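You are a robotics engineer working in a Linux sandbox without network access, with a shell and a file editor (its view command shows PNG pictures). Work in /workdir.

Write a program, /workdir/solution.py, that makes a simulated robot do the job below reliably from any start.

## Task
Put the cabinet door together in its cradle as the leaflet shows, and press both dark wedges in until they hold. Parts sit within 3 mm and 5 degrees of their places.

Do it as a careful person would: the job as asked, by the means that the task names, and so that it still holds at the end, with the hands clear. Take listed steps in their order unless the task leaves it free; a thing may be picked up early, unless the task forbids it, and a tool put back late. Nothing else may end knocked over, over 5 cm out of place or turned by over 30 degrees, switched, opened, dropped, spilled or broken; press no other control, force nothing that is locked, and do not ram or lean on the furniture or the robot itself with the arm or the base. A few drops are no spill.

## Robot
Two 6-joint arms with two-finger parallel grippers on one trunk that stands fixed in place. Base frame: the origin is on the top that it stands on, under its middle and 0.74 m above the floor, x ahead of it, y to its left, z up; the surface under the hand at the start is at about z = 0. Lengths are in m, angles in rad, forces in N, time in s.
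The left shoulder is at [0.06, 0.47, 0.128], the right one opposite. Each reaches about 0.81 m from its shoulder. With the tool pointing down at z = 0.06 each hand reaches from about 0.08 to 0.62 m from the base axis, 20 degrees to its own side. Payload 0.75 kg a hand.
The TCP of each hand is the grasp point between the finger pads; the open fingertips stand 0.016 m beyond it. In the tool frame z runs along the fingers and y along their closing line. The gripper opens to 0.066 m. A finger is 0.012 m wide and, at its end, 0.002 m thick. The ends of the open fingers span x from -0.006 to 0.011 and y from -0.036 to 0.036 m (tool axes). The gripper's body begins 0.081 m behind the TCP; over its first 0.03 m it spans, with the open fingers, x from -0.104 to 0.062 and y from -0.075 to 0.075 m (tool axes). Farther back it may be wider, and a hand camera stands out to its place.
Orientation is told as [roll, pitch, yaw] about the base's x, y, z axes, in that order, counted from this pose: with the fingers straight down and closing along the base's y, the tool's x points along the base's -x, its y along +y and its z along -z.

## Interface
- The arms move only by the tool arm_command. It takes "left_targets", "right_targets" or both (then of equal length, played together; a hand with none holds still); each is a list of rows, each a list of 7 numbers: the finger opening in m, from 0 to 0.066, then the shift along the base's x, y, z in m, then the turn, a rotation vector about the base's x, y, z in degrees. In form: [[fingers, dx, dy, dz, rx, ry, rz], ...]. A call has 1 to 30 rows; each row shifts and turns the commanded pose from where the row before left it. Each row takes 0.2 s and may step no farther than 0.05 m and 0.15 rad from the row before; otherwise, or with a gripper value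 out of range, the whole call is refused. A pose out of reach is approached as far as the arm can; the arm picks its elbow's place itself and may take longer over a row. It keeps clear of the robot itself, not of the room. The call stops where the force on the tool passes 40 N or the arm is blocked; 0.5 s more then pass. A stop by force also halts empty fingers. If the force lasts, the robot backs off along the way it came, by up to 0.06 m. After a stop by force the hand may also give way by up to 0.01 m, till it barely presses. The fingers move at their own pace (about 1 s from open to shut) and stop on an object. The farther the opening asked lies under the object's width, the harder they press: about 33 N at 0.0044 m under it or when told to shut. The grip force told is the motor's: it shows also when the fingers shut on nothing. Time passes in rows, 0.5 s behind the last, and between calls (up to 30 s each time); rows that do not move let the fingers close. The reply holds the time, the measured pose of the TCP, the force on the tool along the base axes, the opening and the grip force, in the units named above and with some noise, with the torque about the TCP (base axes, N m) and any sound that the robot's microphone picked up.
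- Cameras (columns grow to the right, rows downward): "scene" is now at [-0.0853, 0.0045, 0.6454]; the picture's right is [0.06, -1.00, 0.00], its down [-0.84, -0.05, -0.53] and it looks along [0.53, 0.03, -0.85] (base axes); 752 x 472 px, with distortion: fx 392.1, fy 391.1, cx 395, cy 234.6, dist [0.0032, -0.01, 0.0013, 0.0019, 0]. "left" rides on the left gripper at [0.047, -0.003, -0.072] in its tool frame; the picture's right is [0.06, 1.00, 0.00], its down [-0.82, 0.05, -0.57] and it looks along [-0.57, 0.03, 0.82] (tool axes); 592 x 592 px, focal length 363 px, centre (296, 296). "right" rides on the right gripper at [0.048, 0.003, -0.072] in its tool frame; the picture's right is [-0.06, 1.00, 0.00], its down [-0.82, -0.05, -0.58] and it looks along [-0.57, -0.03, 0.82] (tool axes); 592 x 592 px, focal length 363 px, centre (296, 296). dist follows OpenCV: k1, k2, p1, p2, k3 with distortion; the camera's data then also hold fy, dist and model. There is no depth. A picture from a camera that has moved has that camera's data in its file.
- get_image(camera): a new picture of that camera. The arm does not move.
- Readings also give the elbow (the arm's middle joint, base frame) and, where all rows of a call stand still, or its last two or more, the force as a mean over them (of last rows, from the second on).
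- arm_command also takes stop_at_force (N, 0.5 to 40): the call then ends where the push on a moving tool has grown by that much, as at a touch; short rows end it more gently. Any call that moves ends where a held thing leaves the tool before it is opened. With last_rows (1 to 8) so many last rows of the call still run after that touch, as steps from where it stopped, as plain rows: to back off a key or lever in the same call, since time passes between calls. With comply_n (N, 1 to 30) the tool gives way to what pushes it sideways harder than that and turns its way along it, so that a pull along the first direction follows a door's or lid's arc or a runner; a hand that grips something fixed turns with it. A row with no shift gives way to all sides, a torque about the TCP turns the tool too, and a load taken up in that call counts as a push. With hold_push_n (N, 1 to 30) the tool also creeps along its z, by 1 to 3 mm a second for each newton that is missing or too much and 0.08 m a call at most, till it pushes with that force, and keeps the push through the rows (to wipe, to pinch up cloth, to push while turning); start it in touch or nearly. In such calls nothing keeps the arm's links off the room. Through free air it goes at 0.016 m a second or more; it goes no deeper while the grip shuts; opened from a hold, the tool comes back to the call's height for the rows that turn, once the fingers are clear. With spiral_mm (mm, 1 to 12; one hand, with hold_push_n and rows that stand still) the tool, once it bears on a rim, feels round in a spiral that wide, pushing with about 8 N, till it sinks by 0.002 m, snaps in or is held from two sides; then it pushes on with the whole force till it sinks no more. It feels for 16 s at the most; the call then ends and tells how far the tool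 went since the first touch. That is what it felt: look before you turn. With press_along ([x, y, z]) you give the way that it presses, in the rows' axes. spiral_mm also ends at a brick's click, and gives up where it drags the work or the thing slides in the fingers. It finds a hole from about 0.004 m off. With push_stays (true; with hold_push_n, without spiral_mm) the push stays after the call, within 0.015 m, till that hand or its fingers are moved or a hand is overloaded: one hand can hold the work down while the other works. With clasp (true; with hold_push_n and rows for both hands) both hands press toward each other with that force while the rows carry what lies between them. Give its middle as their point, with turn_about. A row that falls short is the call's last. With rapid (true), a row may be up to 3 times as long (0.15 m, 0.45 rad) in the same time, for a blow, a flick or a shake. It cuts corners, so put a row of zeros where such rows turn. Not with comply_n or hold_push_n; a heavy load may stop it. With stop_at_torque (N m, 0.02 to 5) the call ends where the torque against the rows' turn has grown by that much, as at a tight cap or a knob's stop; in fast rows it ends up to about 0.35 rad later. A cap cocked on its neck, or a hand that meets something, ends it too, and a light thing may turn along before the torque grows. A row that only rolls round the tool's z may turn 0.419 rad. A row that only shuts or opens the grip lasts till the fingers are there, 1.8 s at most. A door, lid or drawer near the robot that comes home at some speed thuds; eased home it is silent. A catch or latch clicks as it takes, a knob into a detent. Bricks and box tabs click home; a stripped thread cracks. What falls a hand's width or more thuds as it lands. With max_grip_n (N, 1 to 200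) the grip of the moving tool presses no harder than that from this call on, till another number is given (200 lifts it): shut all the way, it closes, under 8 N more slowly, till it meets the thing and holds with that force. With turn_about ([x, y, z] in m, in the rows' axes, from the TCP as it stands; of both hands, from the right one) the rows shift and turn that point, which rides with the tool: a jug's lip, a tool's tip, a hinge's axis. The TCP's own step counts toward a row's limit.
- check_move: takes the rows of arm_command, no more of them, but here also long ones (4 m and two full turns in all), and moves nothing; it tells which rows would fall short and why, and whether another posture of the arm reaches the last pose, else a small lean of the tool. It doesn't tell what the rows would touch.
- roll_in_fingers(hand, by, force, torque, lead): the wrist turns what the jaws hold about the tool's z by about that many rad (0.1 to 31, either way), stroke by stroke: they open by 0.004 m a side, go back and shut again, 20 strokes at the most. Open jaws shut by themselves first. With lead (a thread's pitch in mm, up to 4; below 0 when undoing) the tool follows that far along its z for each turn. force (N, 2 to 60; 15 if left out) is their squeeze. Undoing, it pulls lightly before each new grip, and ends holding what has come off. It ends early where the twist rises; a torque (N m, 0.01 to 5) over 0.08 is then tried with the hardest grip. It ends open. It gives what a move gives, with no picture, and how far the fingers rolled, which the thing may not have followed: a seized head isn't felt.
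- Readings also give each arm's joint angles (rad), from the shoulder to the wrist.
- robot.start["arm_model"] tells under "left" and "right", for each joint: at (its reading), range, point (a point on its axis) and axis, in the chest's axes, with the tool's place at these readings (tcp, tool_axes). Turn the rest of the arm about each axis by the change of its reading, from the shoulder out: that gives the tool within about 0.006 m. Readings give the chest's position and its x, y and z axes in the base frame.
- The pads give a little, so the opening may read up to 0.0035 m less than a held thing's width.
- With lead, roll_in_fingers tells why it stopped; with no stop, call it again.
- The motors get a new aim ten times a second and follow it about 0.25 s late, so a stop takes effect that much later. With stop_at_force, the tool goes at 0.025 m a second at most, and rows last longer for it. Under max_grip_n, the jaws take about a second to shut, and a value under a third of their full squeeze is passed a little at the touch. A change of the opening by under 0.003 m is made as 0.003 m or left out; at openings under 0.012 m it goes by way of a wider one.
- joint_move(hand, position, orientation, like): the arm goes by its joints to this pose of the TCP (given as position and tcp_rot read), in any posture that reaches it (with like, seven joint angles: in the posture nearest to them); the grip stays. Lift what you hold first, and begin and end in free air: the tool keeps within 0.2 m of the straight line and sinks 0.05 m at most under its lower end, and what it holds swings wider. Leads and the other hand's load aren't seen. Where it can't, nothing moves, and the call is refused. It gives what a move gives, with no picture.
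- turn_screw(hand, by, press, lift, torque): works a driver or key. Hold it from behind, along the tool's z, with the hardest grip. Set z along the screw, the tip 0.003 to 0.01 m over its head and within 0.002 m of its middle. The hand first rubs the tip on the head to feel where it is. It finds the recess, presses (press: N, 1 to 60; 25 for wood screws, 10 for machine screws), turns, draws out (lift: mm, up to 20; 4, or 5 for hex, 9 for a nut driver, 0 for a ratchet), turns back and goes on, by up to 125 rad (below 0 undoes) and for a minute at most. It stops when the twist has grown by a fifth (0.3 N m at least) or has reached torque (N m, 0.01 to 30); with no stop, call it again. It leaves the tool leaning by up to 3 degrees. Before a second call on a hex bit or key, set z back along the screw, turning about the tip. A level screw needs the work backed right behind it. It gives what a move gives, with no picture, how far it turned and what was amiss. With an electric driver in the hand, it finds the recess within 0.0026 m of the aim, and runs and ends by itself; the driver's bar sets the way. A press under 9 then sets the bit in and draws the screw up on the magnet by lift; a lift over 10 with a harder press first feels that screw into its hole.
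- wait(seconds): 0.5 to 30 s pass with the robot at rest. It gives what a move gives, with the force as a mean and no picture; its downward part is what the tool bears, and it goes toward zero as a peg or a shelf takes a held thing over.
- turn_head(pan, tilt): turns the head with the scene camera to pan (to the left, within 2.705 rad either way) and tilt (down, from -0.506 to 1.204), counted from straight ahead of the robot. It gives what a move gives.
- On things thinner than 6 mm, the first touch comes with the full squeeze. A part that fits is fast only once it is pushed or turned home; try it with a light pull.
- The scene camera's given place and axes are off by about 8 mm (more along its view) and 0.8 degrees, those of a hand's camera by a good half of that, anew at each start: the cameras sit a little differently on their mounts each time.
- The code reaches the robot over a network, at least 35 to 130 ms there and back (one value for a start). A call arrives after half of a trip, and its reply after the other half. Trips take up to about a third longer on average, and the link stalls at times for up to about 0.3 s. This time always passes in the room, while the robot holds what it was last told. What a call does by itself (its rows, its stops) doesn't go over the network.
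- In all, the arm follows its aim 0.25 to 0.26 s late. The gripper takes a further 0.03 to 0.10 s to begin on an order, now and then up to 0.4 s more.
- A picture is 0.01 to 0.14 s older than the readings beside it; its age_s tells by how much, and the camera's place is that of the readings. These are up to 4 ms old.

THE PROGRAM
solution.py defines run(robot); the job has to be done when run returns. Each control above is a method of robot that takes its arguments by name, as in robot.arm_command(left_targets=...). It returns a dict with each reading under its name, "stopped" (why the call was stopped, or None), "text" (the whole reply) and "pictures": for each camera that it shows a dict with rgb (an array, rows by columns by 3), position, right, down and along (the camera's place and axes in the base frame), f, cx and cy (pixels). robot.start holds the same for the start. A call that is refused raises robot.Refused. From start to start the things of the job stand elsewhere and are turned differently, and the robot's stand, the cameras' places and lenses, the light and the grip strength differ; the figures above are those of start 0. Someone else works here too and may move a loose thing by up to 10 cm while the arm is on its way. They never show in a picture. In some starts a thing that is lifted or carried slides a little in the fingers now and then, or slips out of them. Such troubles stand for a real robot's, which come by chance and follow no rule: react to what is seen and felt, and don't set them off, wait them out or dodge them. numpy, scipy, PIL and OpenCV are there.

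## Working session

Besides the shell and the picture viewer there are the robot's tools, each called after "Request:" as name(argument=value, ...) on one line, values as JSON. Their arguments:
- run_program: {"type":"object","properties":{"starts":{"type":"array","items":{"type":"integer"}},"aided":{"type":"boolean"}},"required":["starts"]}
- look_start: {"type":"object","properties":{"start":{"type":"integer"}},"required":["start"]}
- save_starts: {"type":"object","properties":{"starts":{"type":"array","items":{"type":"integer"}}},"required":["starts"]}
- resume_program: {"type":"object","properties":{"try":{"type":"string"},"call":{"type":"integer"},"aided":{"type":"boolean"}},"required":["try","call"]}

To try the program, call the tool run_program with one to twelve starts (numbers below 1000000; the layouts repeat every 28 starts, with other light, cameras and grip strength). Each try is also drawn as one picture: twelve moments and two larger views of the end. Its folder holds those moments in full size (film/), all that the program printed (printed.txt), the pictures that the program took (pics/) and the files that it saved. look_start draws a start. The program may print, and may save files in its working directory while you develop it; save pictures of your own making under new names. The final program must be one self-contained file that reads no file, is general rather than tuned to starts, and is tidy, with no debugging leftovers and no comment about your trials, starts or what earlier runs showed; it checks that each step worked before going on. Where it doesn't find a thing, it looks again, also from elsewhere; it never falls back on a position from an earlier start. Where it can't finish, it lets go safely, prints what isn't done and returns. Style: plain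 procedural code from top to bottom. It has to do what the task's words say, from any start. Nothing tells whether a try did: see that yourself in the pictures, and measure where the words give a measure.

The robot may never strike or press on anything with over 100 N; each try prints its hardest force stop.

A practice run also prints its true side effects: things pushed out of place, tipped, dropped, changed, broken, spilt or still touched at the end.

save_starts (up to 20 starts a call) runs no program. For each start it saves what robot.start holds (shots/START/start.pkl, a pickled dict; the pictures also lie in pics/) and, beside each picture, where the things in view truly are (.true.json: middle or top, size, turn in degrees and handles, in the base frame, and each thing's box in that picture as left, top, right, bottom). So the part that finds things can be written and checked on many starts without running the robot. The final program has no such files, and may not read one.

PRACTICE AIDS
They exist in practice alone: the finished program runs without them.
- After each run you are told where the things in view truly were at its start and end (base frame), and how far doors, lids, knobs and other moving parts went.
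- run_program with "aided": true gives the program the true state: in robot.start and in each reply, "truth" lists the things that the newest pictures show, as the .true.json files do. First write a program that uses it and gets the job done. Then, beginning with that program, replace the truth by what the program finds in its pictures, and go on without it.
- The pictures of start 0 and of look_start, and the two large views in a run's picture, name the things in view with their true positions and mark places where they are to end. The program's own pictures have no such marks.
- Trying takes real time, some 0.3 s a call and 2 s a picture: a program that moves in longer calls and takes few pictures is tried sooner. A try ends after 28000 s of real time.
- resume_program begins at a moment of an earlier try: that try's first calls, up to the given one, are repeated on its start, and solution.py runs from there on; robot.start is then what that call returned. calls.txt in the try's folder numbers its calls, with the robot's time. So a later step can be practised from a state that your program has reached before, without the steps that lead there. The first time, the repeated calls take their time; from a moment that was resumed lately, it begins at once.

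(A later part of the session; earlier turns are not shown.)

```bash
cd /workdir; cat src/f_move.py
```

```text
# ---------------------------------------------------------------- moving

# A joint starts to move only once its aim leads it by this much, beyond what its load asks for.
FRICTION = np.array([0.0048, 0.0105, 0.0075, 0.003, 0.0025, 0.005])
JERK = np.array([0.001, 0.0015, 0.003, 0.002, 0.002, 0.003])        # how far from its goal it then stops
GIVE = np.array([0.0035, 0.0035, 0.0028, 0.018, 0.012, 0.03])       # radians for each N m


def bodies_of(job, *without):
    """Shapes and poses of the things, but for the named ones."""
    return [(SHAPES[thing["kind"]], thing["pose"]) for name, thing in job["things"].items()
            if name not in without and thing["state"] != "lost"]


def tool_of(arm):
    return tool_pose(arm["hand"], arm["joints"], arm["errors"])


def holder_of(job, name):
    return next((arm for arm in job["arms"].values() if arm["held"] == name), None)


def call(job, control, **arguments):
    """Calls the robot and keeps its readings. Raises RuntimeError on a stop or if a held part is gone."""
    reply = getattr(job["robot"], control)(**arguments)
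    job["snaps"] += "snap" in str(reply.get("heard"))
    for hand, arm in job["arms"].items():
        read_arm(arm, reply)
        if reply["stopped"] and (arguments.get("hand") == hand or hand + "_targets" in arguments):
            arm["aim"] = arm["joints"].copy()
    for arm in job["arms"].values():
        if arm["held"]:
            thing = job["things"][arm["held"]]
            thing["pose"] = tool_of(arm) @ arm["grip"]
            if arm["width"] < 0.003:
                arm["held"] = None
                thing.update(state="lost", tumbled=True)
                raise RuntimeError(f"the {thing['kind']} slipped out of the hand")
    if reply["stopped"]:
        raise RuntimeError(f"a move was stopped: {reply['stopped']}")
    return reply


def read_arm(arm, reply):
    """Keeps the joint readings, made finer by the reading of the tool's place."""
    hand = arm["hand"]
    joints = np.delete(reply[hand + "_joint angles"], 2)
    axes, origins = links(hand, joints, NO_ERRORS)
    slopes = joint_slopes(hand, axes, origins, origins[5])[:3]
    miss = reply[hand + "_position"] - origins[5]
    arm["joints"] = joints + slopes.T @ np.linalg.solve(slopes @ slopes.T + 0.01 * np.eye(3), miss)
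    arm["width"] = reply[hand + "_width"]
    arm["force"] = np.array(reply[hand + "_contact_force"])


def send(job, arm, aims):
    """Leads the arm through these joint aims, a row for each."""
    for first in range(0, len(aims), 30):
        rows = []
        for aim in aims[first:first + 30]:
            step = difference(tool_pose(arm["hand"], aim, NO_ERRORS), tool_pose(arm["hand"], arm["aim"], NO_ERRORS))
            parts = 1 + int(max(length(step[:3]) / 0.045, length(step[3:]) / 0.14))
            rows += [[arm["opening"], *(step[:3] / parts).tolist(), *np.degrees(step[3:] / parts).tolist()]] * parts
            arm["aim"] = aim
        for start in range(0, len(rows), 30):
            call(job, "arm_command", **{arm["hand"] + "_targets": rows[start:start + 30]})


def set_fingers(job, arm, opening):
    opening = float(np.clip(opening, 0, OPEN))
    if opening != arm["opening"]:
        arm["opening"] = opening
        send(job, arm, [arm["aim"]])


def sag(arm, joints):
    """The lead that the joints need to bear the arm's own weight."""
    axes, origins = links(arm["hand"], joints, NO_ERRORS)
    lifts = joint_slopes(arm["hand"], axes, origins, origins[5] - 0.1 * axes[5][:, 2])[2]
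    return lifts * [0, 0.038, 0.028, 0.085, 0.07, 0]


def swing(job, arm, goal, splits=0):
    """One straight move in joint space; in halves or by rows if the robot refuses it."""
    start, aim = arm["joints"], goal + sag(arm, goal)
    tool = tool_pose(arm["hand"], aim, NO_ERRORS)
    axes = tool[:3, :3] @ TOOL_DOWN
    angles = np.arctan2([axes[2, 1], -axes[2, 0], axes[1, 0]], [axes[2, 2], length(axes[:2, 0]), axes[0, 0]])
    try:
        before, arm["aim"] = arm["aim"], aim
        call(job, "joint_move", hand=arm["hand"], position=tool[:3, 3].tolist(), orientation=angles.tolist(),
             like=np.insert(aim, 2, 0).tolist())
    except job["robot"].Refused:
        arm["aim"] = before
        if splits < 2:
            swing(job, arm, (start + goal) / 2, splits + 1)
            return swing(job, arm, goal, splits + 1)
        send(job, arm, np.linspace(before, aim, 2 + int(np.abs(aim - before).max() / 0.06))[1:])
    if np.abs(difference(tool, tool_pose(arm["hand"], arm["joints"], NO_ERRORS))).max() > 0.1:
        raise RuntimeError(f"the {arm['hand']} arm did not get to its posture")
    seen = aim - arm["joints"] - FRICTION * np.sign(goal - start) - sag(arm, goal)
    arm["lead"] = sag(arm, goal) + np.clip(0.4 * seen, -0.004, 0.004) * (np.abs(goal - start) > 0.04)


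def obstacles_for(job, arm, *without):
    return bodies_of(job, arm["held"], *without) + arm_bodies(job["arms"][OTHER[arm["hand"]]])


def load_of(job, arm):
    return load_balls(SHAPES[job["things"][arm["held"]]["kind"]], arm["grip"]) if arm["held"] else None


def way_out(arm, joints, room):
    """Postures that begin with these and take the hand straight back or up, out of a tight place."""
    tool = tool_pose(arm["hand"], joints, arm["errors"])
    best, most = joints[None], room(joints)[0]
    least = most - 0.002
    for way in (np.array([0, 0, 1]), -tool[:3, 2]):
        tools = np.array([shift(*way * 0.01 * k) @ tool for k in range(13)])
        path = postures(arm["hand"], tools, arm["errors"])[int(joints[4] < 0)]
        for count in range(2, len(path) + 1):
            if most > ROOM or not (np.abs(path[count - 1] - path[count - 2]) < 0.25).all():
                break
            here = room(path[count - 1])[0]
            if here < least:
                break
            if here > most + 0.002:
                best, most = path[:count], here
    return best


def travel(job, arm, goal):
    """Takes the arm and what it holds to a posture, round everything that is known."""
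    if np.abs(goal - arm["joints"]).max() < 0.04:
        return
    bodies, load = obstacles_for(job, arm), load_of(job, arm)

    def room(joints):
        return room_for(arm, joints, bodies, arm["width"], load, job["floor"])

    leaving, coming = way_out(arm, arm["joints"], room), way_out(arm, goal, room)[::-1]
    path = route(leaving[-1], coming[0], room, job["rng"])
    if path is None:
        raise RuntimeError(f"no free way for the {arm['hand']} arm")
    lead_along(job, arm, leaving[1:])
    for corner in path:
        for stage in np.linspace(arm["joints"], corner, 2 + int(np.abs(corner - arm["joints"]) @ LEVERS / 1.1))[1:]:
            swing(job, arm, stage)
    if np.abs(arm["joints"] - coming[0]).max() > 0.15:
        raise RuntimeError(f"the {arm['hand']} arm did not get to its posture")
    lead_along(job, arm, coming[1:], free=True)


def park(job, arm):
    travel(job, arm, PARKED)


def lead_along(job, arm, path, free=False):
    """Leads the joints through these postures, making up for their friction and sag. In free air it learns the sag."""
    if not len(path):
        return
    before = arm["joints"]
    lead = np.clip(arm["aim"] - before, arm["lead"] - FRICTION - 0.005, arm["lead"] + FRICTION + 0.005)
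    aims = []
    for joints, step in zip(path, np.diff(np.vstack([before, path]), axis=0)):
        way = np.sign(step) * (np.abs(step) * min(len(path), 3) > 0.001)
        wanted = arm["lead"] + FRICTION * way
        lead = np.where(way * (wanted - lead) > 0, wanted, lead)
        aims.append(joints + lead)
    send(job, arm, aims)
    arm["lead"] = arm["lead"] + sag(arm, path[-1]) - sag(arm, before)
    if free and np.abs(path[-1] - arm["joints"]).max() < 0.012:
        seen = arm["aim"] - arm["joints"] - FRICTION * way
        arm["lead"] = arm["lead"] + 0.35 * (seen - arm["lead"]) * (way * (arm["joints"] - before) > 0.003)


def follow(job, arm, tools, free=False):
    """Leads the tool through these poses, which lie close to one another."""
    path = postures(arm["hand"], np.array(tools), arm["errors"])[int(arm["joints"][4] < 0)]
    if not (np.abs(np.diff(np.vstack([arm["joints"], path]), axis=0)) < 0.4).all():
        raise RuntimeError(f"the {arm['hand']} arm can't follow a straight line here")
    lead_along(job, arm, path, free)


def steer(job, arm, goal, free=False):
    """Leads the tool along a straight line."""
    start = tool_of(arm)
    change = difference(goal, start)
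    count = 1 + int(max(length(change[:3]), 0.2 * length(change[3:])) / 0.01)
    follow(job, arm, [nudged(start, change * k / count) for k in range(1, count + 1)], free)


def edge_toward(job, arm, goal, points, weights, free):
    """A short move with only those joints whose help outweighs their jerk. Gives False if there are none.

    The weights tell how much a miss of the tool's given points counts, along the base's axes.
    """
    tool = tool_of(arm)
    axes, origins = links(arm["hand"], arm["joints"], arm["errors"])
    scale = np.array(weights) / np.sqrt(len(points))
    slopes = [joint_slopes(arm["hand"], axes, origins, point) for point in apply(tool, points)]
    slopes = np.vstack([scale[:, None] * slope[:3] for slope in slopes] + [0.06 * slopes[0][3:]])
    miss = np.r_[(scale * (apply(goal, points) - apply(tool, points))).ravel(), 0.06 * difference(goal, tool)[3:]]
    best, least = None, miss @ miss
    for chosen in (np.arange(1, 64)[:, None] >> np.arange(6) & 1):
        used = slopes * chosen
        step = np.linalg.solve(used.T @ used + 1e-5 * np.eye(6), used.T @ miss)
        left = ((miss - used @ step) ** 2).sum() + ((used * JERK) ** 2).sum()
        if left < least:
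            best, least = step, left
    if best is not None:
        lead_along(job, arm, arm["joints"] + np.outer([0.5, 1], best), free)
    return best is not None


def settle(job, arm, goal, points=(PINCH,), weights=(1, 1, 1), tries=5):
    """Brings the tool's given points as near to their goal as the joints allow. Gives the miss that is left."""
    if length(difference(goal, tool_of(arm)) * [1, 1, 1, 0.2, 0.2, 0.2]) > 0.008:
        steer(job, arm, goal, free=True)
    for _ in range(tries):
        if not edge_toward(job, arm, goal, points, weights, True):
            break
    return np.linalg.norm((apply(goal, points) - apply(tool_of(arm), points)) * weights, axis=1).max()


def press(job, arm, point, force):
    """Lets the tool's given point bear with this force on what it touches."""
    axes, origins = links(arm["hand"], arm["joints"], arm["errors"])
    torques = force @ joint_slopes(arm["hand"], axes, origins, apply(tool_of(arm), point))[:3]
    aim = arm["joints"] + arm["lead"] + GIVE * torques + FRICTION * np.clip(torques / 0.5, -1, 1) * 0.8
    send(job, arm, np.linspace(arm["aim"], aim, 2 + int(np.abs(aim - arm["aim"]).max() / 0.015))[1:])


# ---------------------------------------------------------------- looking

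def snap(job, camera):
    """A picture whose camera pose is fitted to the cradle and racks; this also calibrates the camera or arm."""
    view = view_of(job["robot"].get_image(camera=camera)["pictures"][camera])
    view["robot"] = POLE + [body for arm in job["arms"].values() for body in arm_bodies(arm)]
    arm = job["arms"].get(camera)
    jitter = spread_of(0.0004, 0.0012)
    if arm:
        view["pose"], slope = camera_model(arm, arm["joints"])
        doubt, wide = slope @ arm["doubt"] @ slope.T + 2 * jitter, spread_of(0.008, 0.04)
    else:
        view["pose"], doubt = job["scene"] or (view["pose"], spread_of(0.008, 0.015))
        wide = spread_of(0.008, 0.015)
    colour = table_colour(view, bodies_of(job))
    if colour is not None and len(job["table"][camera]) < 7:
        job["table"][camera].append(colour)
    usual = np.median(job["table"][camera] or job["table"]["scene"], 0)
    view["table"] = usual if colour is None else usual - usual.mean() + colour.mean()
    fixed = [(SHAPES[thing["kind"]], thing["pose"]) for thing in job["things"].values() if thing["state"] == "fixed"]
    if not fixed:
        return view
    others = bodies_of(job, *JIG)
    found = fit_camera(view, fixed, others, view["pose"], doubt, job["rng"])
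    for _ in range(3):
        if found["support"] < 0.55 and found["count"] > 60 and (not arm or len(arm["sightings"]) < 6):
            again = fit_camera(view, fixed, others, view["pose"], wide, job["rng"])
            found = again if again["support"] > found["support"] else found
    if found["support"] >= 0.55 and found["count"] > 30:
        view.update(pose=found["pose"], fitted=True)
        if not arm:
            job["scene"] = view["pose"], 2 * jitter
        elif found["count"] > 60:
            trust = np.linalg.inv(np.linalg.inv(found["weight"] / 4 + np.eye(6)) + jitter)
            arm["sightings"].append((arm["joints"], view["pose"], trust))
            calibrate(arm)
    return view


def pictures(job, *cameras):
    call(job, "wait", seconds=0.5)
    return [snap(job, camera) for camera in cameras]


def singly(job, *cameras):
    """Pictures as groups of one, to be fitted one after another."""
    return [[view] for view in pictures(job, *cameras)]


def viewpoint(job, arm, points, distance, liking, without=(), keep_off=()):
    """The posture from which the hand's camera best shows the points; liking(view, joints) adds to the choice."""
    rng, middle = job["rng"], points.mean(0)
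    count = 1500
    rise, heading = rng.uniform(0.15, 1.45, count), rng.uniform(-np.pi, np.pi, count)
    axes = about(2, heading) @ about(1, np.pi / 2 + rise) @ about(2, rng.uniform(-np.pi, np.pi, count))
    cameras = np.tile(np.eye(4), (count, 1, 1))
    cameras[:, :3, 3] = middle - axes[..., 2] * rng.uniform(*distance, (count, 1))
    cameras[:, :3, :3] = axes @ about(0, -rng.uniform(0.0, 0.4, count))
    _, joints, cost = reachable(arm, (cameras @ inverse(arm["mount"]))[:, None])
    joints = joints[:, 0]
    cost = 0.2 * cost + 0.08 * np.abs(joints - arm["joints"]) @ LEVERS
    kept = np.nonzero(cost < np.quantile(np.r_[cost, 9], 0.7))[0][:300]
    if len(kept):
        bodies = obstacles_for(job, arm) + list(keep_off)
        kept = kept[room_for(arm, joints[kept], bodies, arm["width"], None, job["floor"]) > ROOM + 0.005][:100]
    best, most = None, -np.inf
    for index in kept:
        view = {**arm["lens"], "pose": camera_model(arm, joints[index])[0],
                "robot": POLE + arm_bodies(arm, joints[index])[:2] + arm_bodies(job["arms"][OTHER[arm["hand"]]])}
        shown = showing(view, points, bodies_of(job, *without)).mean()
        worth = shown + liking(view, joints[index]) - cost[index] if shown > 0.2 else -np.inf
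        if worth > most:
            best, most = joints[index], worth
    return best


def look_at(job, arm, points, distance, liking, without=(), keep_off=()):
    """Takes the free hand to a good viewpoint and gives its picture in a list, or an empty list."""
    set_fingers(job, arm, OPEN)
    joints = viewpoint(job, arm, points, distance, liking, without, keep_off)
    if joints is None:
        return []
    travel(job, arm, joints)
    return pictures(job, arm["hand"])


def skin_of(thing):
    return apply(thing["pose"], SHAPES[thing["kind"]]["skin"][:40])


def refit(job, name, groups, doubt):
    """Fits a thing to one group of views after another, about where it should be; the last counts most.

    Gives 1, and keeps the new pose, if some group bears it out; else -1 if one speaks against it; else 0.
    """
    thing = job["things"][name]
    shape, others = SHAPES[thing["kind"]], bodies_of(job, name)
    verdict = 0
    for views in filter(None, groups):
        best = None
        for scale in (1, 3, 3, 6, 10):
            found = fit_body(views, shape, others, thing["pose"], doubt * scale ** 2, job["rng"])
            if scale > 1:
                found = fit_body(views, shape, others, found["pose"], doubt, job["rng"])
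            if not best or found["support"] + found["worth"] > best["support"] + best["worth"] + 0.02 * scale:
                best = found
            if best["count"] < 8 or (scale > 1 and best["support"] > 0.7):
                break
        if best["support"] > 0.5:
            thing["pose"], verdict = best["pose"], 1
            doubt = np.linalg.inv(np.linalg.inv(doubt) + best["weight"] / 4) + spread_of(0.0012, 0.006)
        elif not verdict and best["support"] < 0.35 and best["count"] > 20:
            verdict = -1
    arm = holder_of(job, name)
    if arm:
        arm["grip"] = inverse(tool_of(arm)) @ thing["pose"]
    return verdict


def measure_held(job, arm, *groups):
    """Finds how the part lies in the hand. It can slide between the pads and turn about their line."""
    tool, thing, grip = tool_of(arm), job["things"][arm["held"]], arm["grip"]
    for angle in (0, 0.5, -0.5, 1, -1, 1.5, -1.5):
        thing["pose"] = tool @ shift(*PINCH) @ turn(y=angle) @ shift(*-PINCH) @ grip
        carry = carried_to(apply(tool, PINCH), thing["pose"][:3, 3])
        doubt = carry @ own_spread(tool, np.array([0.003, 0.0015, 0.003]), np.array([0.015, 0.04, 0.015])) @ carry.T
        if refit(job, arm["held"], groups, doubt) >= (1 if angle else 0):
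            return
    arm["grip"], thing["pose"] = grip, tool @ grip
    raise RuntimeError(f"the {thing['kind']} can't be made out in the hand")
```

```bash
cd /workdir; cat src/g_find.py; cat dev/z_debug.py; cat dev/build.sh
```

```text
# ---------------------------------------------------------------- finding the work

ABOVE_ALL, ABOVE_PARTS = 0.27, 0.12         # how high the hands keep while things are not yet found
LOOSE = {"leaflet": "leaflet", "upper stile": "upper stile", "rail 1": "rail", "rail 2": "rail", "rail 3": "rail"}


def lens_of(view):
    return {key: view[key] for key in ("focus", "centre", "size")}


def begin(robot):
    job = {"robot": robot, "rng": np.random.default_rng(0), "things": {}, "arms": {}, "floor": ABOVE_ALL,
           "snaps": 0, "scene": None, "table": {camera: [] for camera in ("scene", *HANDS)},
           "scene lens": lens_of(view_of(robot.start["pictures"]["scene"]))}
    for hand in HANDS:
        view = view_of(robot.start["pictures"][hand])
        arm = {"hand": hand, "errors": NO_ERRORS, "doubt": np.diag(ERROR_SPREAD ** 2), "sightings": [],
               "opening": OPEN, "held": None, "lens": lens_of(view), "failed": []}
        read_arm(arm, robot.start)
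        arm["mount"] = inverse(tool_of(arm)) @ view["pose"]
        arm["lead"] = sag(arm, arm["joints"])
        arm["aim"] = arm["joints"] + arm["lead"]
        job["arms"][hand] = arm
    return job


def jig_things(frame):
    """The cradle at this pose, with its racks and what stands in them."""
    things = {name: {"kind": name, "pose": frame @ shift(*offset), "state": "fixed"} for name, offset in JIG.items()}
    for name, (rack, offset) in STOCK.items():
        things[name] = {"kind": name.split()[0], "pose": things[rack]["pose"] @ shift(*offset), "state": "loose"}
    return things


def find_jig(job):
    """Takes the arms out of the way and finds the cradle and its racks with the scene camera."""
    for arm in job["arms"].values():
        bend = max(0.9 - arm["joints"][2], 0)
        if arm["joints"][1] > PARKED[1]:
            swing(job, arm, arm["joints"] + [0, -0.3 - 0.55 * bend, bend, 0, -0.45 * bend, 0])
    for arm in job["arms"].values():
        park(job, arm)
    for pan, tilt in ((0, 1.0), (0.1, 0.92), (-0.1, 1.08), (0, 0.96)):
        call(job, "turn_head", pan=pan, tilt=tilt)
        view, = pictures(job, "scene")
        fits = []
        for kind in ("cradle", "racks"):
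            for frame, _ in likely_poses([view], SHAPES[kind], [], True, 3, job["rng"]):
                bodies = bodies_of({"things": jig_things(frame)})
                camera = view["pose"]
                for doubt in (spread_of(0.012, 0.025), spread_of(0.004, 0.008)):
                    found = fit_camera(view, bodies[:len(JIG)], bodies[len(JIG):], camera, doubt, job["rng"])
                    camera = found["pose"]
                for _ in range(4 if found["support"] > 0.6 else 0):
                    doubt = np.linalg.inv(found["weight"] / 20 + np.linalg.inv(spread_of(0.01, 0.02)))
                    found = fit_camera(view, bodies[:len(JIG)], bodies[len(JIG):], found["pose"], doubt, job["rng"])
                fits.append((found["support"] * (found["count"] > 150), inverse(frame) @ found["pose"]))
        support, camera = max(fits, key=lambda fit: fit[0], default=(0, None))
        if support > 0.6:
            told = view["pose"] @ inverse(camera)
            job["jig"] = pose(about(2, np.arctan2(told[1, 0], told[0, 0])), (told[0, 3], told[1, 3], 0))
            job["scene"] = job["jig"] @ camera, spread_of(0.001, 0.002)
            job["things"] = jig_things(job["jig"])
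            job["things"].update({name: {"kind": kind, "state": "lost"} for name, kind in LOOSE.items()})
            for thing in job["things"].values():
                thing.update(misses=0, moves=0, pushes=0, puts=0, fast=False, tumbled=False)
            return True
    raise RuntimeError("the cradle can't be found")


def jig_points(job):
    """Points on the tops of the cradle and the racks."""
    tops = []
    for name in JIG:
        points = skin_of(job["things"][name])[:10]
        tops.append(np.c_[points[:, :2], np.full(10, SHAPES[name]["high"][2] + 0.001)])
    return np.vstack(tops)


def survey(job):
    """Calibrates each arm from a number of viewpoints, then finds the loose things in those pictures."""
    views = pictures(job, "scene")
    for arm in job["arms"].values():
        def news(view, joints):
            slope = camera_model(arm, joints)[1]
            unsure = np.linalg.solve(spread_of(0.001, 0.003), slope @ arm["doubt"] @ slope.T)
            return 0.08 * np.linalg.slogdet(np.eye(6) + unsure)[1]

        for attempt in range(14):
            if len(arm["sightings"]) < 6 or attempt < 2:
                views += look_at(job, arm, jig_points(job), (0.36, 0.55), news)
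        park(job, arm)
        if len(arm["sightings"]) < 6:
            raise RuntimeError(f"the {arm['hand']} hand's camera doesn't make out the cradle")
    search(job, [view for view in views if view.get("fitted")])
    return True


def in_slot(thing):
    """Whether the part stands in the slot that it was meant for."""
    if "seat" not in thing:
        return False
    change = difference(inverse(thing["seat"]) @ thing["pose"], pose())
    return length(change[:2]) < 0.006 and change[2] < FITS[thing["kind"]]["rims"][0] - 0.002 and length(change[3:]) < 0.25


def recall(job, name, views):
    """Looks for a lost thing in the slot that it was meant for and where it last stood. Gives True if it is there."""
    thing = job["things"][name]
    shape, others = SHAPES[thing["kind"]], bodies_of(job, name)
    guesses = [thing["pose"]] if "pose" in thing else []
    if "seat" in thing and any(np.allclose(seat, thing["seat"]) for seat in seats_for(job, thing["kind"])):
        guesses = [thing["seat"] @ shift(z=height) for height in (0, *FITS[thing["kind"]]["rims"])] + guesses
    for guess in guesses:
        chosen = clearest([view for view in views if view.get("fitted")], (shape, guess), others, 3)
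        found = {"pose": guess, "support": 0}
        for doubt in (spread_of(0.004, 0.03), spread_of(0.001, 0.01)) if chosen else ():
            found = fit_body(chosen, shape, others, found["pose"], doubt, job["rng"])
        if found["support"] > 0.6:
            thing["pose"] = found["pose"]
            thing["state"] = "placed" if in_slot(thing) else "loose"
            return True
    return False


def search(job, views):
    """Looks round, from more and more places, until all lost things are found."""
    rng = job["rng"]
    spots = np.c_[rng.uniform(TABLE_AREA[0] + 0.1, TABLE_AREA[1] - 0.08, (60, 2)), np.full(60, 0.01)]
    for attempt in range(14):
        hint = None
        for name, thing in job["things"].items():
            if thing["state"] != "lost" or recall(job, name, views):
                continue
            kind = LOOSE.get(name, thing["kind"])
            shape, card = SHAPES[kind], kind == "leaflet"
            found = find(views, shape, bodies_of(job), rng, card)
            if not found or found["score"] < (0.35 if card else 0.75) or found["support"] < (0.3 if card else 0.55):
                hint = found and apply(found["pose"], shape["skin"][:40])
                break
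            thing.update(kind=kind, pose=found["pose"], state="loose", misses=0)
            thing["tumbled"] |= found["pose"][2, 2] < 0.9
        else:
            job["floor"] = 0.0
            return
        job["floor"] = ABOVE_ALL if card else ABOVE_PARTS
        if hint is None or attempt % 3 == 2:
            seen = sum(showing(view, spots, bodies_of(job)) for view in views) + rng.random(len(spots))
            hint = spots[seen.argmin()] + rng.normal(size=(30, 3)) * [0.05, 0.05, 0]
        arm = job["arms"]["left" if hint[:, 1].mean() + rng.normal() * 0.1 > 0 else "right"]
        views = views + look_at(job, arm, hint, (0.22, 0.45), new_angle(views, hint.mean(0)))
        park(job, arm)
    raise RuntimeError(f"the {thing['kind']} can't be found")


def new_angle(views, point):
    """A liking for viewpoints from which the point has not been seen yet."""
    ways = np.array([unit(view["pose"][:3, 3] - point) for view in views])
    return lambda view, joints: min(np.linalg.norm(ways - unit(view["pose"][:3, 3] - point), axis=1).min(), 0.8)


def lose(job, name):
    job["things"][name]["state"] = "lost"
    raise RuntimeError(f"the {job['things'][name]['kind']} is not where it was")


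def check_loose(job):
    """Sees with the scene camera whether the things still are where they were. If not, finds them and gives True."""
    for arm in job["arms"].values():
        park(job, arm)
    view, = pictures(job, "scene")
    for name, thing in job["things"].items():
        if thing["state"] in ("loose", "placed") and thing["kind"] != "wedge":
            points = apply(thing["pose"], SHAPES[thing["kind"]]["skin"])
            points = points[showing(view, points, bodies_of(job, name))]
            bare = off_colour(view, colours_at(view, project(view, points)[0]), TABLE) <= 0
            if len(points) > 30 and bare.mean() > 0.3:
                thing["state"] = "lost"
    lost = [thing for thing in job["things"].values() if thing["state"] == "lost"]
    if lost:
        search(job, [view] + look_round(job, lost[0]))
    return bool(lost)


def look_round(job, thing):
    """A picture from each hand of the place round a lost thing."""
    job["floor"] = ABOVE_ALL if thing["kind"] == "leaflet" else ABOVE_PARTS
    around = thing["pose"][:3, 3] * [1, 1, 0] + job["rng"].normal(size=(40, 3)) * [0.08, 0.08, 0]
    if thing["kind"] == "wedge":
        around[::2] = skin_of(thing)[::2]
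    views = []
    for arm in job["arms"].values():
        views += look_at(job, arm, around, (0.25, 0.45), lambda view, joints: 0)
        park(job, arm)
    return views



# ================= debug layer =================
import pickle,time,traceback,sys,warnings
np.set_printoptions(precision=2,suppress=True,linewidth=220)
LOG=open('log.txt','w');DB={'n':0,'clock':0,'depth':0,'views':[],'calls':[],'job':None,'t0':time.time(),'truth':None}
def log(*a): print('%4d %6.1f'%(DB['n'],DB['clock']),' '*DB['depth'],*a,file=LOG,flush=True)
def mm(d): return '[%s|%s]'%(' '.join('%.1f'%x for x in d[:3]*1000),' '.join('%.1f'%x for x in np.degrees(d[3:])))
class Wrap:
    def __init__(s,r): s.r=r;s.start=r.start;s.Refused=r.Refused
    def __getattr__(s,k):
        def f(**a):
            DB['n']+=1
            try: rep=getattr(s.r,k)(**a)
            except s.Refused as e: DB['n']-=1;log('REFUSED',k,str(e)[:200]);raise
            DB['clock']=rep.get('clock',DB['clock'])
            if rep.get('truth'): DB['truth']=rep['truth']
            if k!='get_image':
                DB['calls'].append((DB['n'],k,a,{x:y for x,y in rep.items() if x not in('pictures','text','truth')},{h:(m['aim'].copy(),m['lead'].copy()) for h,m in DB['job']['arms'].items()} if DB['job'] else None))
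                if rep['stopped']: log('STOPPED',k,rep['stopped'])
                t=[l for l in rep['text'].split('\n') if any(w in l.lower() for w in ('sound','heard','click','thud','short'))]
                if t: log('TEXT',' '.join(t)[:200])
            return rep
        return f
def traced(name,show=lambda *a,**k:'',after=None,check=False):
    f=globals()[name]
    def g(*a,**k):
        if check: checkpoint(name)
        log(name,show(*a,**k));DB['depth']+=1
        try:
            r=f(*a,**k)
            if after: log('->',after(r,*a,**k))
            return r
        except RuntimeError as e: raise
        finally: DB['depth']-=1
    globals()[name]=g
def checkpoint(name):
    job=DB['job'];pickle.dump({k:v for k,v in job.items() if k!='robot'},open('ck_%04d.pkl'%DB['n'],'wb'));dump()
def dump(): pickle.dump({'views':DB['views'],'calls':DB['calls']},open('log.pkl','wb'))
NAME={id(s):k for k,s in SHAPES.items()}
_fit_camera,_snap,_fit_body,_begin,_run=fit_camera,snap,fit_body,begin,run
def fit_camera(view,fixed,others,start,doubt,rng):
    r=_fit_camera(view,fixed,others,start,doubt,rng);DB['cam']='s%.2f n%d %s'%(r['support'],r['count'],mm(difference(r['pose'],start)));return r
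def snap(job,camera):
    DB['cam']='';v=_snap(job,camera);v['n']=DB['n'];log('snap',camera,DB['cam'],'' if v.get('fitted') else 'UNFIT')
    DB['views'].append({**{k:x for k,x in v.items() if k not in('image','robot')},'camera':camera,'robot':[(NAME[id(s)],T) for s,T in v['robot']],'things':{k:dict(t) for k,t in job['things'].items()}});return v
def fit_body(views,shape,others,start,doubt,rng):
    r=_fit_body(views,shape,others,start,doubt,rng);DB.setdefault('fits',[]).append((views[0].get('n'),r['support'],r['worth'],r['count']));return r
_refit=refit
def refit(job,name,groups,doubt):
    DB['fits']=[];t=job['things'][name];b=t['pose'];r=_refit(job,name,groups,doubt);views=sum(groups,[])
    log('refit',name,r,' '.join('%d:s%.2f w%.2f n%d'%max([f for f in DB['fits'] if f[0]==g[0]['n']],key=lambda f:f[1]+f[2]) for g in groups if g),'moved',mm(difference(t['pose'],b)),('seat '+mm(difference(inverse(t['seat'])@t['pose'],pose()))) if 'seat' in t else t['pose'][:3,3]*1000)
    for v in DB['views'][-4:]:
        if v['n'] in [u['n'] for u in views]: v['things'][name]=dict(t)
    return r
def begin(robot):
    if RESUME:
        job=pickle.load(open(RESUME,'rb'));job.setdefault('snaps',0);[a.setdefault('failed',[]) for a in job['arms'].values()];[t.setdefault(k,0) for t in job['things'].values() for k in('misses','moves','pushes','puts','fast','tumbled')];job['robot']=robot;DB['n']=int(RESUME[-8:-4])
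        globals().update(find_jig=lambda j:True,survey=lambda j:True)
    else: job=_begin(robot)
    DB['job']=job;return job
def desc(g): return 'cl%s ap%s pin%s'%('xyz'[np.abs(g[:3,1]).argmax()],np.round(g[:3,2],1),np.round(apply(g,PINCH)*1000).astype(int))
traced('find_jig',after=lambda r,job:job['jig'][:2,3]*1000);traced('survey',after=lambda r,job:[a['errors']*1000 for a in job['arms'].values()])
traced('find',lambda v,s,*a:NAME[id(s)],lambda r,*a:r and 'score %.2f s%.2f w%.2f n%d %s'%(r['score'],r['support'],r['worth'],r['count'],r['pose'][:3,3]*1000))
traced('take_one',lambda job,n,**k:n);traced('deliver');traced('set_down')
traced('pick',lambda job,n,p:'%s %s %s cost %.1f'%(n,p['arm']['hand'],desc(p['grasp']),p['cost']))
traced('hand_over',lambda job,g,p:'to %s %s'%(p['arm']['hand'],desc(p['grasp'])))
traced('close_on',after=lambda r,job,n,p:'width %.4f'%p['arm']['width'])
traced('put',lambda job,a,p:'%s %s seat %s cost %.1f'%(a['held'],a['hand'],p['seat'][:3,3]*1000,p['cost']))
traced('push_home',lambda job,n:n);traced('lower');traced('check_placed')
traced('groove_contrast',after=lambda r,*a:r)
traced('settle',after=lambda r,*a,**k:'%.1f'%(r*1000))
_steer,_press=steer,press
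def steer(job,arm,goal,*a,**k):
    b=difference(goal,tool_of(arm));_steer(job,arm,goal,*a,**k);log('steer',arm['hand'][0],mm(b),'miss',mm(difference(tool_of(arm),goal)),'F',arm['force'].round(0))
_edge=edge_toward
def edge_toward(job,arm,goal,pts,*a):
    e=lambda:((apply(tool_of(arm),pts)-apply(goal,pts))*1000).round(1).tolist();b=e();r=_edge(job,arm,goal,pts,*a)
    if r: log('edge',b,'->',e(),'F',arm['force'].round(0))
    return r
traced('wiggle',lambda j,a,t,h,r:'%.1f'%(h*1000),lambda r,j,a,t,*x:height_of(t)*1000)
def press(job,arm,p,f):
    b=tool_of(arm);_press(job,arm,p,f);log('press',f,'moved',mm(difference(tool_of(arm),b)),'F',arm['force'].round(0))
_build=build_door
class Done(Exception): pass
def build_door(job):
    checkpoint('fit')
    if STOP_AFTER and seated(job['things'][STOP_AFTER]): raise Done
    try: return _build(job)
    except RuntimeError as e:
        DB['troubles']=DB.get('troubles',0)+1;log('TROUBLE',e)
        if DB['troubles']>TROUBLES: print('stop:',e);raise Done
        raise
traced('recall',lambda job,n,v:n,lambda r,job,n,v:r and job['things'][n]['state'])
traced('drag',lambda job,n:n);traced('scoop',lambda job,n,p:'%s %s %s cost %.1f open %.3f'%(n,p['arm']['hand'],desc(p['grasp']),p['cost'],p['opening']),lambda r,job,n,p:p['arm']['width'])
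def drop_now(job):
    arm=[a for a in job['arms'].values() if a['held']][0];log('TEST DROP');arm['opening']=.066
    try: send(job,arm,[arm['aim']])
    except RuntimeError: pass
    n=arm['held']
    if n: arm['held']=None;job['things'][n]['state']='lost'
    raise RuntimeError('test drop')
_pick=pick
def pick(job,name,plan):
    _pick(job,name,plan)
    if name in DROP:
        DROP.remove(name);arm=plan['arm'];d=np.array([-.1,.12 if 'panel' in name else .08,.03]) if 'wedge' in name or 'panel' in name else np.array([0,0,.05])
        steer(job,arm,shift(*d)@tool_of(arm)@turn(x=.3));drop_now(job)
def run(robot):
    try: _run(Wrap(robot))
    except Done: pass
    except Exception: traceback.print_exc(file=LOG);print(traceback.format_exc()[-600:])
    checkpoint('end');log('end');print('calls',DB['n'],'clock %.0f real %.0f cpu %.0f'%(DB['clock'],time.time()-DB['t0'],time.process_time()))
#!/bin/bash
# build.sh            -> clean solution.py ; build.sh dbg [extra python line] -> with debug layer
cd /workdir
cat src/[a-z]_*.py > solution.py
if [ "$1" = dbg ]; then echo "" >> solution.py; echo "RESUME=None;TROUBLES=8;DROP=[];STOP_AFTER=None;$2" >> solution.py; cat dev/z_debug.py >> solution.py; fi
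python -c "import ast;ast.parse(open('solution.py').read())" && wc -l solution.py
```

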